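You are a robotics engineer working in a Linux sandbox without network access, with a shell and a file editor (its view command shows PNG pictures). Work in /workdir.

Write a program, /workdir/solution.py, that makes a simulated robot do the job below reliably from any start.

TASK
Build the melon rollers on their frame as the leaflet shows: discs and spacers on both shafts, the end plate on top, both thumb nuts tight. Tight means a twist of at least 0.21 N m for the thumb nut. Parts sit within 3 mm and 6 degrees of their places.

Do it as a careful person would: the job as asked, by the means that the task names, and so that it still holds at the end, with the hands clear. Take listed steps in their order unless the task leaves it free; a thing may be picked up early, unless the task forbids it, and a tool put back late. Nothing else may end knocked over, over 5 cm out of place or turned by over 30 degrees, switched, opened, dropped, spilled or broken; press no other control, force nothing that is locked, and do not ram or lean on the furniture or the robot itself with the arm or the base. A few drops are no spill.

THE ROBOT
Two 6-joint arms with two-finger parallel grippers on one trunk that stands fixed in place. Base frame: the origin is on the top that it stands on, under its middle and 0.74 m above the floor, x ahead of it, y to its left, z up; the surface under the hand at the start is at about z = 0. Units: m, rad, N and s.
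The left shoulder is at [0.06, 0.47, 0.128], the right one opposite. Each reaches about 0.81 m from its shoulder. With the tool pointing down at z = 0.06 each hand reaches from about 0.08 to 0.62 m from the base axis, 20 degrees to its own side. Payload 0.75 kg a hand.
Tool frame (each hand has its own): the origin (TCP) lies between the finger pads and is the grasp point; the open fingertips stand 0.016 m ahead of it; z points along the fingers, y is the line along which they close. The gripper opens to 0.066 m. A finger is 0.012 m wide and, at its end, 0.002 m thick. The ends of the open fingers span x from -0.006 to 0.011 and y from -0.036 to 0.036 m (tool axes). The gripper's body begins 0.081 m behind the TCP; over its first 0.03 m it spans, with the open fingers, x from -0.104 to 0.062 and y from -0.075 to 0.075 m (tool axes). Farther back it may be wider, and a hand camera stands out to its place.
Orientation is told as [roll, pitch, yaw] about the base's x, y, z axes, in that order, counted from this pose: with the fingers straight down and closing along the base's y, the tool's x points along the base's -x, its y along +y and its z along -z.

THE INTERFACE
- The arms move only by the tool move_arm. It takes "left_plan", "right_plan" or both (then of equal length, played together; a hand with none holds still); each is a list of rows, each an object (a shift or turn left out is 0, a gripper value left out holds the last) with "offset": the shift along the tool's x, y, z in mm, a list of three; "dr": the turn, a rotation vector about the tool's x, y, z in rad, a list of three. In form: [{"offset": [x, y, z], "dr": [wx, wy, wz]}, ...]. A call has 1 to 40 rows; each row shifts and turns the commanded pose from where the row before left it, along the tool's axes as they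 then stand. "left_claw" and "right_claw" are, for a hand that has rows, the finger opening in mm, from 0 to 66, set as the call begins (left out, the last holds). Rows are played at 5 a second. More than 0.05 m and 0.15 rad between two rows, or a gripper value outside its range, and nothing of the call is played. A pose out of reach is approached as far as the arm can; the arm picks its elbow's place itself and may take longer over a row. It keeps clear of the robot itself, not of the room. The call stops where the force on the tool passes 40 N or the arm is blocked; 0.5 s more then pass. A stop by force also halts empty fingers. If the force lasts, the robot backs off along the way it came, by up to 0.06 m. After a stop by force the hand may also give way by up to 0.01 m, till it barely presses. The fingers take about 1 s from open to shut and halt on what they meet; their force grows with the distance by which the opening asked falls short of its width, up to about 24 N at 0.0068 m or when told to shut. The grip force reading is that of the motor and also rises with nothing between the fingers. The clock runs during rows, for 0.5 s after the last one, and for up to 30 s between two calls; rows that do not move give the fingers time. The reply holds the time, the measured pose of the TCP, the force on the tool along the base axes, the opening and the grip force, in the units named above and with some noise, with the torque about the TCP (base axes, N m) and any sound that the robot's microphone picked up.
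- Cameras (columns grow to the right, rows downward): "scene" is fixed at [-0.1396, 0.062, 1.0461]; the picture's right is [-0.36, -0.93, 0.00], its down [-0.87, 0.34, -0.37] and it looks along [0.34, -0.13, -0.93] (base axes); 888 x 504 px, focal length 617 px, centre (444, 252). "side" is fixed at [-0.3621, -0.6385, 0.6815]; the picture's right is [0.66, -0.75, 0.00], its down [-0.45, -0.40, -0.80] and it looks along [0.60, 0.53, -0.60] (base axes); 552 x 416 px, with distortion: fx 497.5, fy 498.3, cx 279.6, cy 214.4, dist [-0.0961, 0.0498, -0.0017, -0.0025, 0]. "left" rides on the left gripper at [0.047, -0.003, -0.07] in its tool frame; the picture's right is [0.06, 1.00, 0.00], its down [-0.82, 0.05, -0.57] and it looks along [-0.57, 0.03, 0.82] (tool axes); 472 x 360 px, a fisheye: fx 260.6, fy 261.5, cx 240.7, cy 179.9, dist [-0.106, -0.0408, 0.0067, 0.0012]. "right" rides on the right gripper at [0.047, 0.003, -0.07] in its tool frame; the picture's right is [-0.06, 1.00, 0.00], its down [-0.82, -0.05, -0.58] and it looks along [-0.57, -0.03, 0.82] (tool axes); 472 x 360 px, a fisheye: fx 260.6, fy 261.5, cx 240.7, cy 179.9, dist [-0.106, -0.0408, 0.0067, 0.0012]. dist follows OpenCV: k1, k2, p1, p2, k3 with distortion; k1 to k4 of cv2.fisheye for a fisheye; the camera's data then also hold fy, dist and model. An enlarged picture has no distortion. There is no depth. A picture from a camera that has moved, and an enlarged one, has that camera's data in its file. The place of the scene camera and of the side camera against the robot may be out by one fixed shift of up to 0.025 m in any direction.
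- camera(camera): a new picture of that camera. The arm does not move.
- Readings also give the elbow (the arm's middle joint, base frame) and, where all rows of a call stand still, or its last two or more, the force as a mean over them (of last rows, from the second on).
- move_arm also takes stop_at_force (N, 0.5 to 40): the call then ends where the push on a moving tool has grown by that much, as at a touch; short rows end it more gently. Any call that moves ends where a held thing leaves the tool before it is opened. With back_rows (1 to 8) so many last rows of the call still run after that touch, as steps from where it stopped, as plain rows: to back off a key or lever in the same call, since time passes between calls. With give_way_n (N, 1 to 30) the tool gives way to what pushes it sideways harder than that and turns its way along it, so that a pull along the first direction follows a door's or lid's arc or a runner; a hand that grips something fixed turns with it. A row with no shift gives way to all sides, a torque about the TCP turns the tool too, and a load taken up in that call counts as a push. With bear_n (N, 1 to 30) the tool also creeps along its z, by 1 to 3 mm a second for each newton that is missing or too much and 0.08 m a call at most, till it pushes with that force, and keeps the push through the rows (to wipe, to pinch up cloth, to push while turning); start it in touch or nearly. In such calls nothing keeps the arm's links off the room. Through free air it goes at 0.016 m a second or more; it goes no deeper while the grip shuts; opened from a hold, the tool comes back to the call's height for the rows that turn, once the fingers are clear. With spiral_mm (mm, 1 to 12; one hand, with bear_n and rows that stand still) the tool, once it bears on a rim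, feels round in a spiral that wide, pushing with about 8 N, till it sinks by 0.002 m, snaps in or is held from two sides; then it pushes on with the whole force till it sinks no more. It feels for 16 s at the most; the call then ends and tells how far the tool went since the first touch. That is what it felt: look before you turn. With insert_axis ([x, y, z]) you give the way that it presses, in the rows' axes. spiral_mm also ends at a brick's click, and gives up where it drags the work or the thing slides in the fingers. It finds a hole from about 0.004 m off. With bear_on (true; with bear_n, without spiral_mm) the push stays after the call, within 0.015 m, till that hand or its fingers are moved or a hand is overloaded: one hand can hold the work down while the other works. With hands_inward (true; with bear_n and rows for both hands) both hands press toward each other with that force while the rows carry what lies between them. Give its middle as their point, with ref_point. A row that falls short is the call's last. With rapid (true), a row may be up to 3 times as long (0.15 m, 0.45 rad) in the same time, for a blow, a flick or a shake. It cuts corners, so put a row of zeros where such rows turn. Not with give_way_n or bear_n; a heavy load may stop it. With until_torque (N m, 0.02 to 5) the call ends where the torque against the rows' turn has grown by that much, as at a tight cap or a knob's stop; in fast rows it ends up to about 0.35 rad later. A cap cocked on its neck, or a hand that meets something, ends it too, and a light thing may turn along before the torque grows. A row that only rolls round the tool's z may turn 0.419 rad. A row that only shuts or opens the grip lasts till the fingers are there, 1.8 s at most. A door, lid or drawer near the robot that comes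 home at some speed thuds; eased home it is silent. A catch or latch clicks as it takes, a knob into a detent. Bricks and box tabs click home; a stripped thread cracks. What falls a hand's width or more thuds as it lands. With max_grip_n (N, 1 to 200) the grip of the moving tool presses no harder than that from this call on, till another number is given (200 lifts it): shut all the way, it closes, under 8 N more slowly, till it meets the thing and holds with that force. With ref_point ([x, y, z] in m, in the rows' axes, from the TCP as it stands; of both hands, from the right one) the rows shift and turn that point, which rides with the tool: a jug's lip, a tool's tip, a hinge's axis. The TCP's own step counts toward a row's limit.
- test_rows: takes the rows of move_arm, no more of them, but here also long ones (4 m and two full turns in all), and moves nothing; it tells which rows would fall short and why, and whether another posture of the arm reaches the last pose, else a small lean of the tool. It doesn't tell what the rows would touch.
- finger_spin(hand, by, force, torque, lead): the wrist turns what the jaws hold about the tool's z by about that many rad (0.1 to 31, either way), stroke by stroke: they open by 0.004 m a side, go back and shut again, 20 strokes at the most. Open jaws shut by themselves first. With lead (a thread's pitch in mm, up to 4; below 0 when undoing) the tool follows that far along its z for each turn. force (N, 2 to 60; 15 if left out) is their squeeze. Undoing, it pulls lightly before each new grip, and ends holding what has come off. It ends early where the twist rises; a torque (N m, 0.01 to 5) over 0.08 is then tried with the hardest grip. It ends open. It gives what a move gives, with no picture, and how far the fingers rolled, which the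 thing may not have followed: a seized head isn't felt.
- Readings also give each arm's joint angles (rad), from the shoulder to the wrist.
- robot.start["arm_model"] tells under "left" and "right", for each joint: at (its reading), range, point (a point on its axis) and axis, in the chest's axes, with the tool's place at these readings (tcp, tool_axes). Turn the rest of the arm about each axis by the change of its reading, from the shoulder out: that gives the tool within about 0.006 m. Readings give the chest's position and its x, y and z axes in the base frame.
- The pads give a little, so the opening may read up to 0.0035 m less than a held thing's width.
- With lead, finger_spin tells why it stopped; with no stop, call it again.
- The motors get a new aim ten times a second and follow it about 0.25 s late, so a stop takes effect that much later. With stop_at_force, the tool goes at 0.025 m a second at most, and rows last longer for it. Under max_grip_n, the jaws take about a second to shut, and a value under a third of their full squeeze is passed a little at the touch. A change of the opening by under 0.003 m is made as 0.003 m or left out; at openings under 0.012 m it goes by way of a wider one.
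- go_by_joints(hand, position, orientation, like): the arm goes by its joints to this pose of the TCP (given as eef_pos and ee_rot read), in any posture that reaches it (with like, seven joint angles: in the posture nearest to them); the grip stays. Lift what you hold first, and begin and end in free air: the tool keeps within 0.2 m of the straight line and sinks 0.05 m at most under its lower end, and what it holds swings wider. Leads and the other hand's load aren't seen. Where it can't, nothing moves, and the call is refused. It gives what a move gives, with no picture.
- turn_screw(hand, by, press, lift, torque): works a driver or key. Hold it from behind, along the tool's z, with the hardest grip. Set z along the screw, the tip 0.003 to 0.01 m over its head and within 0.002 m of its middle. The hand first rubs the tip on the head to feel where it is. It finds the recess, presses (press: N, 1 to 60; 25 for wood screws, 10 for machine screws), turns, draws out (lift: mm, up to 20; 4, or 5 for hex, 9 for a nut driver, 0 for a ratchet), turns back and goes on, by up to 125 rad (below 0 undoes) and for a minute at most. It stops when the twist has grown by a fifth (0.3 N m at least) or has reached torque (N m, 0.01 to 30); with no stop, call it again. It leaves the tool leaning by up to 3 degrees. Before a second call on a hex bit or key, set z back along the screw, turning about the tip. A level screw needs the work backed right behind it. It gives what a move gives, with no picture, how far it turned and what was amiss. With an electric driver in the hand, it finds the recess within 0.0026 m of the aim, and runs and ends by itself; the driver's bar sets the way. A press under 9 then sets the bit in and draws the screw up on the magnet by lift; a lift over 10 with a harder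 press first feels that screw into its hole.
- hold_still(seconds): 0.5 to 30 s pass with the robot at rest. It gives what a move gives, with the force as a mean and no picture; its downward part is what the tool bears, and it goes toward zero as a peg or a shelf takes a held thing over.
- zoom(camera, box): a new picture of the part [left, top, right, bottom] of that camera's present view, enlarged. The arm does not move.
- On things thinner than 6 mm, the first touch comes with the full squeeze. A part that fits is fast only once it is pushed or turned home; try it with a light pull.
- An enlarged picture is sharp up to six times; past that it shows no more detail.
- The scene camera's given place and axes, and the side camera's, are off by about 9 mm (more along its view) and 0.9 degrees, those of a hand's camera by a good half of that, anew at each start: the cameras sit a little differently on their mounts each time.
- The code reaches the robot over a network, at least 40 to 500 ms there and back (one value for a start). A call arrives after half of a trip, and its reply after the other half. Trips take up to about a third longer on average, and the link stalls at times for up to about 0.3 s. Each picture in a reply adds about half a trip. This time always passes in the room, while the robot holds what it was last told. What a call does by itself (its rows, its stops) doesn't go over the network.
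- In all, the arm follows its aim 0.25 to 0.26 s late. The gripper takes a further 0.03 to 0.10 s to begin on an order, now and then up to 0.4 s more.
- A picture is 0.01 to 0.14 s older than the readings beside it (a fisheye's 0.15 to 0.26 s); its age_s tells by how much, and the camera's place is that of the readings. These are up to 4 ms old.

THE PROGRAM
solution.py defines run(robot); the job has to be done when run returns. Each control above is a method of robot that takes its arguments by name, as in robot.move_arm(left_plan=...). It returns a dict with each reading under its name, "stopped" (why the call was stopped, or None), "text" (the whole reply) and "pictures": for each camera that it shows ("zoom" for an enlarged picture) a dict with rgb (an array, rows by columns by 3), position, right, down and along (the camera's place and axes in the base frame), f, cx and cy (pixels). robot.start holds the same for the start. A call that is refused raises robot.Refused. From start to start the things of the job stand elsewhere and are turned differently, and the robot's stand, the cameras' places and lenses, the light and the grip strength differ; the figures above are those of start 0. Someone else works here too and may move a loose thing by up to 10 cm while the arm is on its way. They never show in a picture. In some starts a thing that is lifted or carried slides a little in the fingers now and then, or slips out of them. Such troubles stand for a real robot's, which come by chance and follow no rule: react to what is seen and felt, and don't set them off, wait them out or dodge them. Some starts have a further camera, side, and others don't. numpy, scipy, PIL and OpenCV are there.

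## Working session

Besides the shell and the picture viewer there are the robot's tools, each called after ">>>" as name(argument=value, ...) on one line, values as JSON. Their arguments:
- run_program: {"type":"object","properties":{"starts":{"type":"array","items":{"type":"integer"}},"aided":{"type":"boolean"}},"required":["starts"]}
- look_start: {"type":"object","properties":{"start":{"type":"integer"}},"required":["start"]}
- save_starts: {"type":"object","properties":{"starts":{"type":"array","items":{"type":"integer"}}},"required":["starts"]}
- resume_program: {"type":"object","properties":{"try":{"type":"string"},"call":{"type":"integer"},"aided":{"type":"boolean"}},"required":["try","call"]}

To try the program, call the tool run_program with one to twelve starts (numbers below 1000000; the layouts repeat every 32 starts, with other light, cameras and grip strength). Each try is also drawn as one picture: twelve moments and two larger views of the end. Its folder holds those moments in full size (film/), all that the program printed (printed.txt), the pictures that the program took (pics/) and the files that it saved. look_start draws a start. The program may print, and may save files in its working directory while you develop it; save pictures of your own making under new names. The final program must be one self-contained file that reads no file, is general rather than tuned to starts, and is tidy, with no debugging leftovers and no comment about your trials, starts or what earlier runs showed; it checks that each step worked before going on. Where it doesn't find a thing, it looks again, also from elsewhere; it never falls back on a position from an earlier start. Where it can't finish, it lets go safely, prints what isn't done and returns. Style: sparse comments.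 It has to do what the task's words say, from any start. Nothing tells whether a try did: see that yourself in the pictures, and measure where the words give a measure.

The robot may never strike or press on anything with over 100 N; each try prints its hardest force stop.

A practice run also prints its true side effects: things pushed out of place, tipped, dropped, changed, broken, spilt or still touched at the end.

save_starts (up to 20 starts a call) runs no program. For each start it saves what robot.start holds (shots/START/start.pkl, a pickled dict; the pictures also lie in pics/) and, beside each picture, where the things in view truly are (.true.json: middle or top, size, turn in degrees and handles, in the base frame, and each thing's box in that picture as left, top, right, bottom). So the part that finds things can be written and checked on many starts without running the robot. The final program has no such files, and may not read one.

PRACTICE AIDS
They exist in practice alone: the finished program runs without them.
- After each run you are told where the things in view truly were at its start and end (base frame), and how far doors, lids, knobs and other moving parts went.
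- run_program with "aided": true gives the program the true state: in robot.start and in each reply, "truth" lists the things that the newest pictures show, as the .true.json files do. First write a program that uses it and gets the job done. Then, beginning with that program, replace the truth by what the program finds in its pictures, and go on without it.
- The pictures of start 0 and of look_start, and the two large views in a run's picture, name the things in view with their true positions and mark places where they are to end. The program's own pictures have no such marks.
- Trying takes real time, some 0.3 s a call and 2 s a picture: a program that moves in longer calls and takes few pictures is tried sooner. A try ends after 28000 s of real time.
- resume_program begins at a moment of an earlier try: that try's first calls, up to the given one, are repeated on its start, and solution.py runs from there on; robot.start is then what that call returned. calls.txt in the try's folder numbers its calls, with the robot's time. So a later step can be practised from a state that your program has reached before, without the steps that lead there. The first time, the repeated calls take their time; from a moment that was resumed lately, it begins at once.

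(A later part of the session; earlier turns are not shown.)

```bash
cd /workdir; ls; ls dev tmp runs; wc -l dev/*.py solution.py; cat dev/mk.sh
```

```text
dev
pics
runs
shots
solution.py
start0
tmp
dev:
an.py
ba.py
ba2.py
dbg.py
e1.py
e2.py
e3.py
e4.py
e5.py
e6.py
e7.py
env.py
fr.py
fr2.py
geo.py
kin.py
lib0.py
mk.sh
p_arm.py
p_cal.py
p_job.py
p_plan.py
p_see.py
pz.py
sc.py
sh.py
vis0.py

runs:
002_start1
004_start0
005_start0
006_start0
006_start2
006_start6
007_start0
008_start0
009_start0
010_start0
011_start0
012_start0
013_start0
014_start0
015_start19
015_start22
015_start27
015_start4
015_start5
015_start8
016_start13
016_start19
016_start22
016_start27
016_start8
017_start0
018_start0
019_start0
019_start13
019_start27
019_start8

tmp:
a.png
ba0.pkl
ba2.pkl
ba6.pkl
cal13.pkl
cal19.pkl
cal22.pkl
cal27.pkl
cal8.pkl
lay.png
lay.py
layouts.pkl
m0.png
m1.png
m2.png
m3.png
st.py
t1.py
t10.py
t11.py
t12.py
t13.py
t14.py
t15.py
t16.py
t2.py
t3.py
t4.py
t5.py
t6.py
t7.py
t8.py
t9.py
v.py
    19 dev/an.py
    44 dev/ba.py
    44 dev/ba2.py
    41 dev/dbg.py
    22 dev/e1.py
    18 dev/e2.py
    18 dev/e3.py
    34 dev/e4.py
    35 dev/e5.py
    36 dev/e6.py
    20 dev/e7.py
    30 dev/env.py
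    33 dev/fr.py
    29 dev/fr2.py
    21 dev/geo.py
    40 dev/kin.py
    41 dev/lib0.py
   241 dev/p_arm.py
   171 dev/p_cal.py
   425 dev/p_job.py
   209 dev/p_plan.py
   139 dev/p_see.py
     5 dev/pz.py
    21 dev/sc.py
     5 dev/sh.py
    51 dev/vis0.py
  1226 solution.py
  3018 total
cd /workdir/dev; cat p_arm.py p_see.py p_cal.py p_plan.py p_job.py dbg.py > ../solution.py
if [ -n "$1" ]; then echo "RESUME = '$(ls -d /workdir/runs/$1_*)/state$2.pkl'" >> ../solution.py; python -c "import pickle,glob;print('call',pickle.load(open(glob.glob('/workdir/runs/$1_*/state$2.pkl')[0],'rb'))['call'])"; fi
if [ -n "$3" ]; then echo "$3" >> ../solution.py; fi
python -c "compile(open('/workdir/solution.py').read(),'s','exec')"
```

```bash
cd /workdir; cat dev/p_arm.py dev/p_see.py
```

```text
from collections import namedtuple
from itertools import combinations

import cv2
import numpy as np
from scipy import ndimage as ndi
from scipy.optimize import least_squares
from scipy.spatial.transform import Rotation

MM = 1e-3
UP = np.array([0., 0, 1])
DOWN = np.diag([-1., 1, -1])
UPPER, BEND, FORE, HAND = .306, .1957, .3, .1997
LIMITS = np.array([[-2.9, 2.9], [-1.7, 1.15], [.5, 2.95], [-1.4, 1.4], [.4, 2.08], [-2.85, 2.85]])


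class Setback(Exception):
    """A step went wrong; the job looks again and retries."""


def rv(v):
    return Rotation.from_rotvec(v).as_matrix()


def logr(R):
    return Rotation.from_matrix(R).as_rotvec()


def rz(a):
    return rv(np.multiply.outer(a, UP))


def ry(a):
    return rv(np.multiply.outer(a, [0., 1, 0]))


def norm(v):
    return np.linalg.norm(v, axis=-1)


def unit(v):
    return v / (norm(v)[..., None] + 1e-12)


def wrap(a, period=2 * np.pi):
    return (a + period / 2) % period - period / 2


def heading(v):
    return np.arctan2(v[..., 1], v[..., 0])


def tr(R):
    return np.swapaxes(R, -1, -2)


def camera_pose(data):
    u, _, v = np.linalg.svd(np.array([data['right'], data['down'], data['along']]).T)
    return np.array(data['position'], float), u @ v


def fk(shoulder, q):
    a, b, e, r, p, w = np.moveaxis(q, -1, 0)
    R = rz(a) @ ry(b + e) @ rz(r) @ ry(p) @ rz(w)
    h = UPPER * np.sin(b + BEND) + FORE * np.sin(b + e)
    v = UPPER * np.cos(b + BEND) + FORE * np.cos(b + e)
    return shoulder + np.stack([h * np.cos(a), h * np.sin(a), v], -1) + HAND * R[..., 2], R


def ik(shoulder, p, R):
    d = p - HAND * R[..., 2] - shoulder
    a = np.arctan2(d[..., 1], d[..., 0])
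    bend = np.arccos(np.clip((norm(d) ** 2 - UPPER ** 2 - FORE ** 2) / (2 * UPPER * FORE), -1, 1))
    b = np.arctan2(norm(d[..., :2]), d[..., 2]) - np.arctan2(FORE * np.sin(bend), UPPER + FORE * np.cos(bend))
    W = tr(rz(a) @ ry(b + bend)) @ R
    return np.stack([a, b - BEND, bend + BEND, np.arctan2(W[..., 1, 2], W[..., 0, 2]),
                     np.arccos(np.clip(W[..., 2, 2], -1, 1)), np.arctan2(W[..., 2, 1], -W[..., 2, 0])], -1)


def gravity(q):
    """Rough gravity torques (N m) on shoulder and elbow."""
    elbow = 3.7 * np.sin(q[..., 1] + q[..., 2]) + .5 * np.sin(q[..., 1] + q[..., 2] + q[..., 4])
    return elbow + 6 * np.sin(q[..., 1] + BEND), elbow


class Arm:
    """One arm. Poses are true ones: the readings corrected by the joint offsets found from pictures."""

    def __init__(self, robot, name):
        self.robot, self.name = robot, name
        start = robot.start
        self.shoulder = np.array(start['chest position']) + start['arm_model'][name]['point'][1]
        self.offsets = np.zeros(6)
        self.lens = start['pictures'][name]
        self.held, self.lean, self.adrift = None, 0., False
        self.read(start)
        (p, R), (t, C) = self.pose, camera_pose(start['pictures'][name])
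        self.mount = self.told_mount = (t - p) @ R, R.T @ C
        self.lag = np.zeros((6, 2))
        self.lag_cov = np.tile(np.diag([.005, .003]) ** 2, (6, 1, 1))
        self.cmd = fk(self.shoulder, self.q + self.lead(self.q, 0))

    def read(self, reply):
        self.reply = reply
        R = Rotation.from_euler('xyz', reply[self.name + '_ee_rot']).as_matrix() @ DOWN
        self.q = ik(self.shoulder, np.array(reply[self.name + '_eef_pos']), R)
        self.width = reply[self.name + '_gripper_width']
        self.force = np.array(reply[self.name + '_contact_force'])  # DEV

    @property
    def pose(self):
        return fk(self.shoulder, self.q + self.offsets)

    def joints_behind(self, picture):
        t, C = picture.told
        R = C @ self.told_mount[1].T
        return ik(self.shoulder, t - R @ self.told_mount[0], R)

    def camera(self, q):
        p, R = fk(self.shoulder, q + self.offsets)
        return p + R @ self.mount[0], R @ self.mount[1]

    def box(self, points):
        """The part of the hand's fisheye picture that shows the points."""
        (t, C), lens = self.camera(self.q), self.lens
        x = unit((points - t) @ C)
        angle = np.arccos(x[:, 2:])
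        bent = angle * np.polyval(np.r_[lens['dist'][::-1], 1], angle ** 2)
        uv = unit(x[:, :2]) * bent * [lens['f'], lens['fy']] + [lens['cx'], lens['cy']]
        size = np.array(lens['rgb'].shape[1::-1])
        low = np.clip(uv.min(0), 0, size - 60)
        return np.r_[low, np.clip(uv.max(0), low + 60, size)].round().astype(int).tolist()

    def joints(self, p, R):
        return ik(self.shoulder, np.asarray(p, float), R) - self.offsets

    def lead(self, q, way):
        """How far the command must lead the joints to overcome sag and friction."""
        shoulder, elbow = gravity(q)
        sag, friction = np.zeros(q.shape), np.zeros(q.shape) + [.003, .007, .007, .002, .004, .004]
        sag[..., 1], sag[..., 2] = -.0028 * shoulder, -.001 * elbow
        friction[..., 1] += .0016 * abs(shoulder)
        return sag + self.lag[:, 0] + way * np.maximum(friction + self.lag[:, 1], 0)

    def learn(self, goal, way, travel):
        for j in range(6):
            P = self.lag_cov[j]
            P += np.diag([.001 ** 2 + (.004 * min(travel, 1)) ** 2, .0004 ** 2 + (.001 * min(travel, 1)) ** 2])
            if abs(way[j]) > .5:
                H = np.array([1, way[j]])
                gain = P @ H / (H @ P @ H + .0012 ** 2)
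                self.lag[j] += gain * np.clip(goal[j] - self.q[j], -.02, .02)
                P -= np.outer(gain, H @ P)
        self.lag[:, 1] = np.clip(self.lag[:, 1], -.005, .008)

    def send(self, rows, end, claw=None, **options):
        """Plays rows that leave the command at the given pose. Returns why the call stopped, if it did."""
        if claw is not None:
            options[self.name + '_claw'] = float(np.clip(claw / MM, 0, 66))
        self.read(self.robot.move_arm(**{self.name + '_plan': rows}, **options))
        stopped = self.reply['stopped']
        note('sound', self.reply['time'], self.reply['sound']) if self.reply.get('sound') else 0  # DEV
        self.cmd = fk(self.shoulder, self.q) if stopped or 'spiral_mm' in options else end
        if stopped and not {'until_torque', 'spiral_mm'} & set(options):
            self.adrift = 'now the measured' not in stopped
            raise Setback(stopped)
        return stopped

    def rebase(self):
        """Makes the commanded pose known again after a stop."""
        p, R = fk(self.shoulder, self.q)
        angles = Rotation.from_matrix(R @ DOWN).as_euler('xyz')
        self.adrift = False
        self.read(self.robot.go_by_joints(hand=self.name, position=p.tolist(), orientation=angles.tolist(),
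                                          like=list(self.reply[self.name + '_joint angles'])))
        self.cmd = p, R

    def rows(self, poses):
        rows, (p0, R0) = [], self.cmd
        for p, R in poses:
            n = int(max(norm(p - p0) / .0495, norm(logr(R0.T @ R)) / .148)) + 1
            turn, shift = logr(R0.T @ R) / n, (p - p0) / n
            for _ in range(n):
                row = {'offset': (R0.T @ shift / MM).tolist(), 'dr': turn.tolist()}
                p0, R0 = p0 + shift, R0 @ rv(turn)
                rows.append((row, (p0, R0)))
        return rows

    def follow(self, path, claw=None, free=True):
        """Leads the joints along the path, with the friction fed forward."""
        path = np.array(path)
        steps = np.diff(np.vstack([self.q, path]), axis=0)
        ways = np.clip(steps * len(path) ** .5 / .0015, -1, 1)
        aims = list(path + self.lead(path, ways))
        rows = self.rows([fk(self.shoulder, q) for q in aims + [aims[-1], path[-1] + self.lead(path[-1], 0)]])
        for i in range(0, len(rows), 40):
            self.send([row for row, _ in rows[i:i + 40]], rows[i:i + 40][-1][1], claw)
        if free:
            self.learn(path[-1], ways[-1], abs(steps).sum(0).max())

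    def sweep(self, q, claw=None):
        """Moves all joints evenly, which carries the tool in an arc above the straight line."""
        change, distance = q - self.q, norm(fk(self.shoulder, q + self.offsets)[0] - self.pose[0])
        n = int(max(abs(change[[0, 3, 5]]).max() / .13 + 2 * abs(change[0]), distance / .04)) + 2
        self.follow(self.q + np.r_[.4, np.arange(1, n), n - .4, n][:, None] / n * change, claw)

    def line(self, p, R, step=.04):
        """Joint path that takes the TCP straight to the pose."""
        p0, R0 = self.pose
        turn = logr(R0.T @ R)
        n = int(max(norm(p - p0) / step, norm(turn) / .13)) + 1
        s = np.arange(1, n + 1)[:, None] / n
        if n > 3:
            s = np.r_[[[.4 / n]], s[:-1], [[1 - .4 / n]], [[1]]]
        return self.joints(p0 + s * (p - p0), R0 @ rv(s * turn))

    def go(self, p, R, step=.04, within=None, free=True):
        self.follow(self.line(p, R, step), free=free)
        for _ in range(4 if within else 0):
            if norm((self.pose[0] - p) * [1, 1, .4]) < within:
                break
            self.follow([self.joints(p, R)], free=free)

    def can_go(self, p, R):
        rows = [row for row, _ in self.rows([fk(self.shoulder, q) for q in self.line(p, R)])]
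        verdict = self.robot.test_rows(**{self.name + '_plan': rows})
        return self.name + ' hand would fall short' not in verdict

    def grip(self, width):
        self.send([{'offset': [0, 0, 0]}] * 2, self.cmd, width)

    def roll(self, angle, step=.4, lead=0., **options):
        """Turns the last joint alone; the tool advances by the lead in each full turn."""
        n, (p, R) = int(abs(angle) / step) + 1, self.cmd
        advance = lead * angle / (2 * np.pi)
        return self.send([{'offset': [0, 0, advance / n / MM], 'dr': [0, 0, angle / n]}] * n,
                         (p + advance * R[:, 2], R @ rz(angle)), **options)

    def feel_in(self, spiral):
        """Bears down and feels round until the held part sinks."""
        self.send([{'offset': [0, 0, 0]}] * 3, self.cmd, bear_n=6, spiral_mm=spiral / MM)


Shape = namedtuple('Shape', 'radius height hole chamfer profile')


def round_shape(*sizes):
    """Sizes in mm; the profile holds the (radius, depth) corners that can form the silhouette."""
    return Shape(*(np.array(size) * MM for size in sizes))


def disc_shape(r):
    return round_shape(r, 17, 6.35, 1, [(r - 1.6, 0), (r, 2.1), (r, 14.7), (r - 1.6, 17)])


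SHAPES = {
    'large disc': disc_shape(26), 'medium disc': disc_shape(22), 'small disc': disc_shape(18),
    'spacer': round_shape(13, 20, 6.7, 0, [(12.5, 0), (13, .5), (13, 19.5), (12.5, 20)]),
    'thumb nut': round_shape(15, 17, 4.2, 0, [(14, 0), (14.8, 1.5), (14.8, 11)]),
    'end plate': round_shape(28, 12, 4.7, 0, [(28, 0), (28, 12)]),
}
SQUASH = np.array([.3, -1.38, 0]) * MM
PLATE_END, SPAN = .078, .044
BASE_TOP, SHOULDER_TOP, PLATE_TOP, STUB_TOP = .012, .136, .148, .160
JIG = (.0995, .042)


def ring(radius, count, centre=(0, 0, 0)):
    angle = np.arange(count) * 2 * np.pi / count
    out = np.stack([np.cos(angle), np.sin(angle), 0 * angle], -1)
    return out * radius + centre, out


def outline(kind, eye, state):
    """Points and outward normals of the edges seen from the eye; the origin is the middle of the top."""
    if kind in ('stub', 'stub in plate'):
        radius, depth = (.006, STUB_TOP - SHOULDER_TOP + .0004) if kind == 'stub' else (.0047, STUB_TOP - PLATE_TOP)
        foot, out = ring(radius, 32, -depth * UP)
        shown = norm((foot + (eye - foot) * depth / (eye[2] + depth))[:, :2]) > .0042
        edges = [ring(.00297, 40), (foot[shown], out[shown])]
    elif kind == 'end plate':
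        shape = SHAPES[kind]
        edges = [ring(shape.hole, 20, (side * SPAN, 0, 0)) for side in (-1, 1)]
        for out in ring(1, 4)[1]:
            half, along = np.array([PLATE_END, shape.radius, 0]), np.cross(UP, out)
            points = half * (out + np.linspace(-.9, .9, 12 + 8 * round(abs(out[1])))[:, None] * along)
            edges.append((points, points * 0 + out))
            if (eye - half * out) @ out > .2 * eye[2]:
                edges.append((points[::2] - shape.height * UP, points[::2] * 0 + out))
    else:
        shape = SHAPES[kind]
        rim, out = ring(shape.radius, 56)
        slope = ((eye - rim) * out).sum(1) / eye[2]
        corner = shape.profile[np.argmax(shape.profile[:, 0] + shape.profile[:, 1] * slope[:, None], 1)]
        free = abs(out[:, 1]) < (.88 if state == 'held' else 2)
        near = free & (slope > .15)
        edges = [((out * corner[:, :1] - UP * corner[:, 1:])[free], out[free]),
                 (out[near] * shape.profile[0, 0], out[near])]
        if state != 'stacked':
            edges.append(ring(shape.hole, 28, -shape.chamfer * UP))
        if state == 'held' and 'disc' in kind:
            bore, out = ring(shape.hole, 56, (shape.chamfer - shape.height) * UP)
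            edges.append((bore[out[:, 0] > .8], out[out[:, 0] > .8]))
            edges = [(points * (1 + SQUASH / shape.radius), out) for points, out in edges]
    return [np.vstack(part) for part in zip(*edges)]


def sample(image, uv):
    flat = np.clip(uv, -9, 9999).astype(np.float32).reshape(-1, uv.shape[-2], 2)
    values = cv2.remap(image, flat, None, cv2.INTER_LINEAR)
    return values.reshape(uv.shape[:-1] + image.shape[2:])


class Picture:
    """A pinhole picture; t and R place its camera in the base frame."""

    def __init__(self, data, camera, state='loose'):
        self.camera, self.state = camera, state
        self.f, self.centre = data['f'], np.array([data['cx'], data['cy']]) - .5
        self.t, self.R = self.told = camera_pose(data)
        self.rgb = cv2.GaussianBlur(data['rgb'].astype(np.float32), (0, 0), .7)
        gx, gy = (cv2.Sobel(self.rgb, -1, *d, scale=.125) for d in ((1, 0), (0, 1)))
        xx, xy, yy = (gx * gx).sum(2), (gx * gy).sum(2), (gy * gy).sum(2)
        self.noise = max(np.median(xx + yy), .1) ** .5
        self.edges = np.dstack([xx - yy, 2 * xy]) / (xx + yy + (2.5 * self.noise) ** 2)[..., None]

    def pixels(self, points):
        x = (points - self.t) @ self.R
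        return x[..., :2] / np.maximum(x[..., 2:], 1e-3) * self.f + self.centre

    def rays(self, uv):
        xy = (uv - self.centre) / self.f
        return unit(np.concatenate([xy, np.ones_like(xy[..., :1])], -1))

    def at_level(self, p, z):
        """The point at this height that is seen where p is."""
        return self.t + (p - self.t) * (z - self.t[2]) / (p[2] - self.t[2])

    def shows(self, points, margin=2):
        uv = self.pixels(points)
        return ((uv > margin) & (uv < np.array(self.rgb.shape[1::-1]) - 1 - margin)).all(-1)

    def drawn(self, kind, p, R):
        """The outline at this pose: offsets from p, pixels, and normals in the picture."""
        points, out = outline(kind, (self.t - p) @ R, self.state)
        points = points @ R.T
        uv = self.pixels(p + points)
        along = unit(self.pixels(p + points + np.cross(UP, out) @ R.T * 1e-4) - uv)
        return points, uv, along[:, ::-1] * [1, -1]

    def match(self, kind, p, R, shifts=np.zeros((1, 3))):
        """How well (0 to 1) the picture's edges run along the outline, for each shift."""
        points, _, n = self.drawn(kind, p, R)
        seen = sample(self.edges, self.pixels(p + shifts[:, None] + points))
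        return (seen * np.c_[n[:, 0] ** 2 - n[:, 1] ** 2, 2 * n[:, 0] * n[:, 1]]).sum(2).mean(1)

    def fit(self, kind, p, R, slack, reach=2 * MM):
        """Draws the outline onto the nearest edges. The slack is the doubt in the six degrees of freedom."""
        moved, slack = np.zeros(6), np.array(slack)
        scale = self.f / ((p - self.t) @ self.R[:, 2])
        for width in np.maximum(reach * scale * np.array([1, .6, .35, .2, .1, .1]), 1.2):
            points, uv, n = self.drawn(kind, p, R)
            steps = np.arange(-int(4 * width) - 1, int(4 * width) + 2) / 2
            across = uv[:, None] + n[:, None] * steps[:, None]
            rise = norm(sample(self.rgb, across + .7 * n[:, None]) - sample(self.rgb, across - .7 * n[:, None]))
            peak = (rise[:, 1:-1] >= rise[:, :-2]) & (rise[:, 1:-1] > rise[:, 2:])
            merit = peak * (rise ** .7 * np.exp(-.5 * (steps / width) ** 2))[:, 1:-1]
            k, i = merit.argmax(1), np.arange(len(uv))
            a, b, c = rise[i, k], rise[i, k + 1], rise[i, k + 2]
            miss = steps[k + 1] + .25 * np.clip((a - c) / np.minimum(a - 2 * b + c, -1e-6), -1, 1)
            worth = peak[i, k] * self.shows(p + points) * b ** 2 / (b ** 2 + (5 * self.noise) ** 2)
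            x = (p + points - self.t) @ self.R
            pull = np.c_[n, -(n * x[:, :2]).sum(1) / x[:, 2]] @ self.R.T * self.f / x[:, 2:]
            J, step = np.c_[pull, np.cross(points, pull)], np.zeros(6)
            for spread in (width, .6 * width, .4 * width):
                weight = worth / (1 + ((miss - J @ step) / spread) ** 2) / 2
                step = np.linalg.solve(J.T * weight @ J + np.diag(slack ** -2), J.T * weight @ miss - moved / slack ** 2)
            p, R, moved = p + step[:3], rv(step[3:]) @ R, moved + step
        aligned = (sample(self.edges, uv) * np.c_[n[:, 0] ** 2 - n[:, 1] ** 2, 2 * n[:, 0] * n[:, 1]]).sum(1)
        return p, R, np.mean(np.maximum(aligned, 0) / (1 + (miss / max(1.2, .4 * MM * scale)) ** 4) * (worth > 0))
```

```bash
cd /workdir; cat dev/p_cal.py dev/p_plan.py
```

```text
Part = namedtuple('Part', 'kind p yaw score')
ON_TABLE = [3 * MM, 3 * MM, 3 * MM, .02, .02, .1]
FINGERTIPS = np.array([[.0079, -.0333, .016], [.0079, .0333, .016]])


def plane(height, step):
    x, y = np.meshgrid(np.arange(-.18, .68, step), np.arange(-.62, .62, step), indexing='ij')
    return np.stack([x, y, 0 * x + height], -1)


def well_seen(picture, points):
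    d = points - picture.t
    return picture.shows(points) & (-d[..., 2] > .55 * norm(d)) & (picture.f > 380 * (d @ picture.R[:, 2]))


def chroma(rgb):
    logs = np.log(rgb + 8)
    return logs[..., [0, 2]] - logs[..., 1:2]


def table_colour(pictures):
    points = plane(0, .01)[10:60, 15:-15]
    colours = np.vstack([sample(p.rgb, p.pixels(points))[well_seen(p, points)] for p in pictures])
    return np.median(colours[colours.max(1) > .6 * np.percentile(colours.max(1), 75)], 0)


def kinds_by_colour(picture, top, table, R=np.eye(3)):
    colour = np.median(sample(picture.rgb, picture.pixels(top + ring(.0105, 24)[0] @ R.T)), 0)
    red, blue = chroma(colour) - chroma(table)
    if blue > .6 and red < -.4:
        return ['large disc']
    if red > .25 and blue < -.25:
        return ['medium disc']
    if red < -.5:
        return ['small disc']
    return ['spacer', 'thumb nut']


def locate(picture, kind, p, R, reach, slack):
    """Searches round p in the part's own plane, then fits."""
    step = np.clip(1.5 * ((p - picture.t) @ picture.R[:, 2]) / picture.f, reach / 50, MM)
    x, y = np.meshgrid(*[np.arange(-reach, reach + step / 2, step)] * 2)
    grid = np.c_[x.ravel(), y.ravel()] @ R.T[:2]
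    return picture.fit(kind, p + grid[picture.match(kind, p, R, grid).argmax()], R, slack,
                       .4 * MM if 'stub' in kind else 2 * MM)


def find_parts(picture, table, slack=ON_TABLE):
    """Every part has a dark hole: tries the outlines at each one."""
    points = plane(.016, 1.5 * MM)
    light = np.log(sample(picture.rgb, picture.pixels(points)).max(2) + 5)
    light = cv2.GaussianBlur(light, (0, 0), .8)
    around = np.min([np.roll(light, np.int32(np.round(d[:2])), (0, 1)) for d in ring(6.3, 12)[0]], 0)
    depth = around - light
    spots = points[(depth > .15) & (depth == ndi.maximum_filter(depth, 9))]
    found, holes = [], []
    for spot in spots[well_seen(picture, spots)]:
        kinds, fits = kinds_by_colour(picture, spot, table), []
        for kind in kinds:
            p, _, score = locate(picture, kind, picture.at_level(spot, SHAPES[kind].height), np.eye(3), 4 * MM, slack)
            fits.append(Part(kind, p, 0, score))
        found.append(max(fits, key=lambda part: part.score))
        if len(kinds) > 1:
            holes.append(picture.at_level(spot, SHAPES['end plate'].height))
    for a, b in combinations(holes, 2):
        if abs(norm(a - b) - 2 * SPAN) < 5 * MM:
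            p, R, score = locate(picture, 'end plate', (a + b) / 2, rz(heading(a - b)), 3 * MM, slack)
            found.append(Part('end plate', p, heading(R[:, 0]), score))
    return [part for part in found if part.score > .45]


def find_frame(pictures, tables):
    """Middle and heading of the frame, from its two black brackets in a top view made of all pictures."""
    step = 2 * MM
    points = plane(BASE_TOP, step)
    layers = np.ma.array([np.log(sample(p.rgb, p.pixels(points)).max(2) / table.max() + .05)
                          for p, table in zip(pictures, tables)], mask=[~well_seen(p, points) for p in pictures])
    light = np.minimum(np.ma.median(layers, 0).filled(0), 0).astype(np.float32)
    offsets = np.stack(np.mgrid[-62:63, -62:63, :1], -1)[:, :, 0] * step
    between_arms = (points[..., 0] > .06) & (points[..., 0] < .45) & (abs(points[..., 1]) < .25)

    def mean(mask):
        return cv2.filter2D(light, -1, (mask / mask.sum()).astype(np.float32))

    def best(yaw):
        signed, across, _ = np.moveaxis(offsets @ rz(yaw), -1, 0)
        along, across = abs(signed), abs(across)
        black = (along < JIG[0]) & (across < JIG[1]) & (along > .056) & ((along > PLATE_END) | (across > .028))
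        near = (along < JIG[0] + .012) & (across < JIG[1] + .012) & (along > .04) & ~black
        score = np.min([mean(near & half) - mean(black & half) for half in (signed < 0, signed > 0)], 0) * between_arms
        return score.max(), points.reshape(-1, 3)[score.argmax()], yaw

    yaw = max(map(best, np.radians(np.arange(0, 180, 6))), key=lambda b: b[0])[2]
    score, centre, yaw = max(map(best, yaw + np.radians(np.arange(-3, 4))), key=lambda b: b[0])
    note('frame', score, centre, np.degrees(yaw))  # DEV
    return (centre, yaw) if score > .3 else None


def fingertips(pictures):
    """Camera rays to the inner corners of the open fingertips, which are dark in every picture."""
    light = cv2.resize(np.max([p.rgb.max(2) for p in pictures], 0), None, fx=4, fy=4, interpolation=cv2.INTER_CUBIC)
    dark = light < cv2.threshold(np.uint8(np.clip(light, 0, 255)), 0, 255, cv2.THRESH_OTSU)[0] * .8
    labels, tips = ndi.label(dark)[0], []
    for side, half in zip((-1, 1), np.hsplit(labels, 2)):
        v, u = np.nonzero(labels == np.bincount(half[half > 0]).argmax())
        reach = -side * u - 1.2 * v
        tips.append(np.c_[u, v][reach > reach.max() - 1.5].mean(0))
    return pictures[0].rays((np.array(tips) + .5) / 4 - .5)


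def cluster(parts, gate):
    """Groups sightings of the same thing; returns lists of indices."""
    groups = []
    for i, part in enumerate(parts):
        gaps = [norm((np.median([parts[j].p for j in g], 0) - part.p)[:2]) if parts[g[0]].kind == part.kind else 9
                for g in groups]
        if gaps and min(gaps) < gate:
            groups[np.argmin(gaps)].append(i)
        else:
            groups.append([i])
    return groups


def calibrate(arms, views, colours):
    """Bundle adjustment of joint offsets and camera mounts on the discs. Returns the scene camera's pose."""
    names = ['scene'] + [arm.name for arm in arms]
    tips = [fingertips(views[arm.name]) for arm in arms]
    joints = [np.array([arm.joints_behind(p) for p in views[arm.name]]) for arm in arms]
    pictures = [p for name in names for p in views[name]]
    tables = [colours[name] for name in names for _ in views[name]]
    doubt = np.r_[[.012] * 3, [.015] * 3, ([.015, .015, .015, .06, .025, .05] + [.006] * 3 + [.007] * 3) * 2]
    height, (t0, R0) = SHAPES['large disc'].height, pictures[0].told

    def poses(x):
        count = len(views['scene'])
        ts, Rs = [np.tile(t0 + x[:3], (count, 1))], [np.tile(rv(x[3:6]) @ R0, (count, 1, 1))]
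        for arm, q, y in zip(arms, joints, x[6:30].reshape(2, 12)):
            arm.offsets, arm.mount = y[:6], (arm.told_mount[0] + y[6:9], rv(y[9:]) @ arm.told_mount[1])
            t, R = arm.camera(q)
            ts.append(t)
            Rs.append(R)
        return np.vstack(ts), np.vstack(Rs)

    def misses(x):
        t, R = poses(x)
        marks = np.c_[x[30:].reshape(-1, 2), np.full(len(groups), height)]
        discs = (unit(np.einsum('ni,nij->nj', marks[mark] - t[view], R[view])) - rays[used]) / .0015
        fingers = [(unit((FINGERTIPS - arm.mount[0]) @ arm.mount[1]) - tip) / .0015 for arm, tip in zip(arms, tips)]
        return np.r_[(discs / (1 + norm(discs)[:, None] ** 2 / 6) ** power).ravel(), np.ravel(fingers), x[:30] / doubt]

    x = np.zeros(30)
    for gate, power, slack in ((.055, .25, .01), (.025, .35, None), (.012, .35, .003), (.008, .35, None)):
        if slack:
            seen = [(k, part) for k, p in enumerate(pictures)
                    for part in find_parts(p, tables[k], [slack] * 3 + [6 * slack] * 3) if 'disc' in part.kind]
            index = np.array([k for k, _ in seen])
            rays = np.array([unit(part.p - pictures[k].t) @ pictures[k].R for k, part in seen])
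        t, R = poses(x)
        ways = np.einsum('nij,nj->ni', R[index], rays)
        spots = t[index] + ways * (height - t[index, 2:]) / ways[:, 2:]
        groups = [g for g in cluster([part._replace(p=p) for (_, part), p in zip(seen, spots)], gate) if len(g) > 2]
        used, mark = np.concatenate(groups), np.repeat(np.arange(len(groups)), [len(g) for g in groups])
        view = index[used]
        x = least_squares(misses, np.r_[x[:30], np.ravel([np.median(spots[g, :2], 0) for g in groups])],
                          x_scale='jac', max_nfev=40).x
        for picture, t, R in zip(pictures, *poses(x)):
            picture.t, picture.R = t, R
        note('cal', len(used), len(groups), np.degrees(x[6:12]).round(1), np.degrees(x[18:24]).round(1), np.median(norm(misses(x)[:3 * len(used)].reshape(-1, 3))).round(2)) if gate < .01 else 0  # DEV
    return pictures[0].t, pictures[0].R


Grasp = namedtuple('Grasp', 'cost arm p R lean')
TRAVEL, LOWEST, GRIP_HEIGHT, LOOK_BACK = .192, .085, .0193, .04
LEANS = np.radians([0, 10, -10, 18, -18, 25, -25, 31, -31, 36])
YAWS = np.radians(np.arange(0, 360, 10))


def first(items):
    return items[0]


def opening(kind):
    return min(2 * SHAPES[kind].radius + .015, .066)


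def slab(xs, ys, zs):
    axes = [np.linspace(*span, int(np.ptp(span) / 16) + 2) for span in (xs, ys)]
    return np.stack(np.meshgrid(*axes, zs), -1).reshape(-1, 3) * MM


BODY = np.vstack([slab((-30, 30), (-76, 76), [-81]), slab((-108, -40), (-23, 23), [-84, -125]),
                  slab((40, 62), (-11, 11), [-64]), slab((-30, 30), (-30, 30), [-160])])
FINGER = np.vstack([slab((-6, 10), (0, 3), [16]), slab((-10, 13), (0, 8), [0]),
                    slab((-17, 19), (0, 16), [-20]), slab((-26, 28), (0, 25), [-45])])


def gripper(width, held=None):
    finger = FINGER + [0, width / 2, 0]
    plate = [slab((-78, 78), (-28, 28), [19])] if held == 'end plate' else []
    return np.vstack([BODY, finger, finger * [1, -1, 1]] + plate)


def grasp_point(top, R):
    """The TCP that sets the pads round the part's axis, with the fingertips just off the table."""
    lowest = (FINGER[FINGER[:, 2] > .01] @ R[..., 2, :, None])[..., 0].min(-1)
    return (top - .009 * R[..., 2]) * [1, 1, 0] + np.multiply.outer(.0033 - lowest, UP)


def at_height(p, z):
    return p * [1, 1, 0] + z * UP


def reachable(arm, p, R):
    q = arm.joints(p, R)
    return ((q > LIMITS[:, 0]) & (q < LIMITS[:, 1])).all(-1)


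def footprint(part):
    """An upright prism: middle, heading, half length, half width, corner radius, top."""
    shape = SHAPES[part.kind]
    sizes = (PLATE_END, shape.radius, 0) if part.kind == 'end plate' else (0, 0, shape.radius)
    return (*part.p[:2], part.yaw, *sizes, shape.height)


def gap_to(points, prisms):
    """Smallest distance from each set of points to the prisms."""
    x, y, yaw, length, width, radius, top = np.array(prisms, np.float32).T[..., None]
    points = points.astype(np.float32)[..., None, :, :]
    dx, dy, c, s = points[..., 0] - x, points[..., 1] - y, np.cos(yaw), np.sin(yaw)
    side = np.hypot(np.maximum(abs(dx * c + dy * s) - length, 0), np.maximum(abs(dy * c - dx * s) - width, 0))
    return np.maximum(side - radius, points[..., 2] - top).min((-1, -2))


class Table:
    """What stands where, and where the hands can go."""

    def __init__(self, arms):
        self.arms, self.parts, self.refused = arms, [], []
        self.robot = [(0, 0, 0, 0, 0, .03, 9), (0, 0, 0, 0, 0, .052, .07)]
        for x, y, _ in (arm.shoulder for arm in arms):
            self.robot += [(x, y, 0, 0, 0, .106, .015), (x, y, 0, 0, 0, .068, .18), (x - .1, y, 0, .1, .05, 0, .08)]
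        self.centre = None

    def set_frame(self, centre, yaw):
        self.centre, self.yaw = centre, yaw
        self.stubs = [at_height(centre + rz(yaw)[:, 0] * side * SPAN, STUB_TOP) for side in (-1, 1)]
        self.stacks, self.plate_on = [BASE_TOP] * 2, False

    def prisms(self, near, skip=None, finished=False, reach=.25):
        prisms = [footprint(part) for part in self.parts if part is not skip and norm(part.p - near) < reach]
        if self.centre is not None:
            prisms.append((*self.centre[:2], self.yaw, *JIG, 0, .014))
            for stub, stack in zip(self.stubs, self.stacks):
                prisms.append((*stub[:2], 0, 0, 0, .007, STUB_TOP))
                prisms.append((*stub[:2], 0, 0, 0, .026, SHOULDER_TOP if finished else stack))
            if self.plate_on or (finished and skip.kind == 'thumb nut'):
                prisms.append((*self.centre[:2], self.yaw, PLATE_END, .028, 0, .166))
        return prisms + self.robot

    def grasps(self, arm, part, leans=LEANS, skip=None, finished=False):
        """The ways to take a part (or to set it down there), cheapest first."""
        yaws = part.yaw + (np.array([0, np.pi]) if part.kind == 'end plate' else YAWS)
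        yaw, lean = (a.ravel() for a in np.meshgrid(yaws, leans))
        R = rz(yaw) @ ry(-lean) @ DOWN
        p = grasp_point(part.p, R)
        fine = reachable(arm, p, R) & reachable(arm, at_height(p, TRAVEL), R)
        for other, p_bad, R_bad in self.refused:
            fine &= (other is not arm) | (norm(p - p_bad) > .02) | (norm(norm(R - R_bad)) > .4)
        if not fine.any():
            return []
        p, R, lean = p[fine], R[fine], lean[fine]
        points = p[:, None] + gripper(opening(part.kind)) @ tr(R)
        gap = gap_to(points, self.prisms(part.p, skip or part, finished))
        gap = np.minimum(gap, points[:, :len(BODY), 2].min(1) - .012)
        if part.p[0] > self.centre[0] + .17:
            # The leaflet may slope up from just behind a far part.
            foot = part.p[0] + SHAPES[part.kind].radius + .02 + (part.kind == 'end plate') * .055 * abs(np.cos(part.yaw))
            gap = np.minimum(gap, (foot + .8 * points[..., 2] - points[..., 0]).min(1))
        q = arm.joints(at_height(p, TRAVEL), R)
        cost = (np.maximum(.016 - gap, 0) / .005) ** 2 + abs(lean) + .15 * abs(q[:, 5]) + .5 * abs(q[:, 3]) \
            + 2 * np.maximum(.8 - q[:, 2], 0)
        return [Grasp(cost[i], arm, p[i], R[i], lean[i]) for i in np.argsort(cost) if gap[i] > .003]

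    def approaches(self, arm, kind, side):
        """The upright poses from which the arm can fit a part, cheapest first."""
        over = np.mean(self.stubs, 0) if kind == 'end plate' else self.stubs[side]
        R = rz(self.yaw + (np.array([0, np.pi]) if kind == 'end plate' else YAWS)) @ DOWN
        low = at_height(over, max(LOWEST, self.stacks[side] + GRIP_HEIGHT)) + 0 * R[:, 0]
        high = at_height(low, TRAVEL)
        looking = high - LOOK_BACK * R[..., 0]
        fine = reachable(arm, low, R) & reachable(arm, high, R) & reachable(arm, looking, R)
        points = gripper(opening(kind)) @ tr(R)
        gap = np.minimum(gap_to(low[:, None] + points, self.robot), gap_to(looking[:, None] + points, self.robot))
        if kind != 'end plate':
            other = (*self.stubs[1 - side][:2], 0, 0, 0, .026, self.stacks[1 - side])
            gap = np.minimum(gap, gap_to(low[:, None] + points, [other]) + .008)
        q = arm.joints(high, R)
        cost = (np.maximum(.02 - gap, 0) / .005) ** 2 + .1 * abs(q[:, 5]) + 2 * np.maximum(.8 - q[:, 2], 0)
        if kind != 'end plate':
            cost += .4 * (arm.shoulder @ (over - self.stubs[1 - side]) < 0)
        return [Grasp(cost[i], arm, high[i], R[i], 0.) for i in np.argsort(cost) if fine[i] and gap[i] > .005]

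    def free_spots(self, part):
        """Places round the frame where the part would lie clear of everything else."""
        spots = plane(part.p[2], .02).reshape(-1, 3)
        spots = spots[(spots[:, 0] > -.03) & (spots[:, 0] < self.centre[0] + .17) & (abs(spots[:, 1]) < .36)]
        spots = spots[np.argsort(norm(spots - self.centre))]
        prisms = self.prisms(self.centre, part, reach=1)
        for yaw in self.yaw + np.radians([0, 30, -30, 60, -60, 90]) if part.kind == 'end plate' else [0]:
            rim = slab((-78, 78), (-28, 28), [0]) @ rz(yaw).T if part.kind == 'end plate' else \
                ring(SHAPES[part.kind].radius, 12)[0]
            for spot in spots[gap_to(at_height(spots, 0)[:, None] + rim, prisms) > .018]:
                yield part._replace(p=spot, yaw=yaw)

    def spot_for(self, part, arm, lean, takers):
        """Cost, release and place for setting a part down where one of the takers can grip it upright."""
        options = [(np.inf, None, None)]
        for spot in self.free_spots(part):
            for put in self.grasps(arm, spot, [lean], part)[:1]:
                takes = [take.cost + 4 * (other not in takers) for other in self.arms
                         for take in self.grasps(other, spot, [0], part, True)[:1]]
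                options.append((put.cost + min(takes, default=np.inf), put, spot))
            if sum(option[0] < 2 for option in options) > 12:
                break
        return min(options, key=first)

    def relay(self, part, takers):
        """Cost and grasp for moving a part to a better place."""
        picks = {(arm, grasp.lean): grasp for arm in self.arms for grasp in self.grasps(arm, part)[::-1]}
        best = (np.inf, None)
        for pick in sorted(picks.values(), key=first):
            if pick.cost + 1 < best[0]:
                best = min(best, (pick.cost + self.spot_for(part, pick.arm, pick.lean, takers)[0], pick), key=first)
        return best

    def takers(self, kind, sides=(0, 1)):
        return [arm for arm in self.arms if any(self.approaches(arm, kind, side) for side in sides)]

    def next_move(self, kind, side):
        """The part to take, its grasp, and whether it can go onto the frame in that grasp."""
        takers = self.takers(kind, [side])
        parts = [part for part in self.parts if part.kind == kind]
        moves = [(grasp.cost + self.approaches(arm, kind, side)[0].cost, part, grasp, True)
                 for arm in takers for part in parts for grasp in self.grasps(arm, part, [0])[:1]]
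        for part in sorted(parts, key=lambda part: norm(part.p - self.centre)):
            if min(moves, key=first, default=[np.inf])[0] > 4:
                cost, grasp = self.relay(part, takers)
                moves.append((cost + 2.5 if grasp else np.inf, part, grasp, False))
        best = min(moves, key=first, default=[np.inf])
        return best[1:] if best[0] < np.inf else None

    def hemmed_in(self):
        """A part that the growing stacks would make hard to take, and the grasp for moving it away."""
        for part in sorted(self.parts, key=lambda part: -norm(part.p - self.centre)):
            now, later = (min([g.cost for arm in self.arms for g in self.grasps(arm, part, finished=finished)[:1]],
                              default=np.inf) for finished in (False, True))
            if later > max(now + 1, 2.5):
                grasp = self.relay(part, self.takers(part.kind))[1]
                if grasp:
                    return part, grasp
        return None

    def route(self, arm, goal):
        """Joint waypoints to the goal, drawn in toward the shoulder as far as the robot's post asks."""
        points, routes = gripper(arm.width, arm.held), []
        for pull in np.arange(0, .3, .04):
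            ends = []
            for q in (arm.q, goal):
                p, R = fk(arm.shoulder, q + arm.offsets)
                out = (p - arm.shoulder) * [1, 1, 0]
                ends.append(arm.joints(p - unit(out) * np.clip(norm(out) - .24, 0, pull), R))
            stops = [arm.q] + ends * int(pull > 0) + [goal]
            p, R = fk(arm.shoulder, np.vstack([np.linspace(a, b, 25) for a, b in zip(stops, stops[1:])]) + arm.offsets)
            gaps = gap_to(p[:, None] + points @ tr(R), self.robot[:1])
            routes.append((min(gaps.min() - min(gaps[0], gaps[-1], .025), -.001), -pull, stops[1:]))
            if routes[-1][0] >= -.001:
                break
        return max(routes, key=lambda r: r[:2])[2]
```

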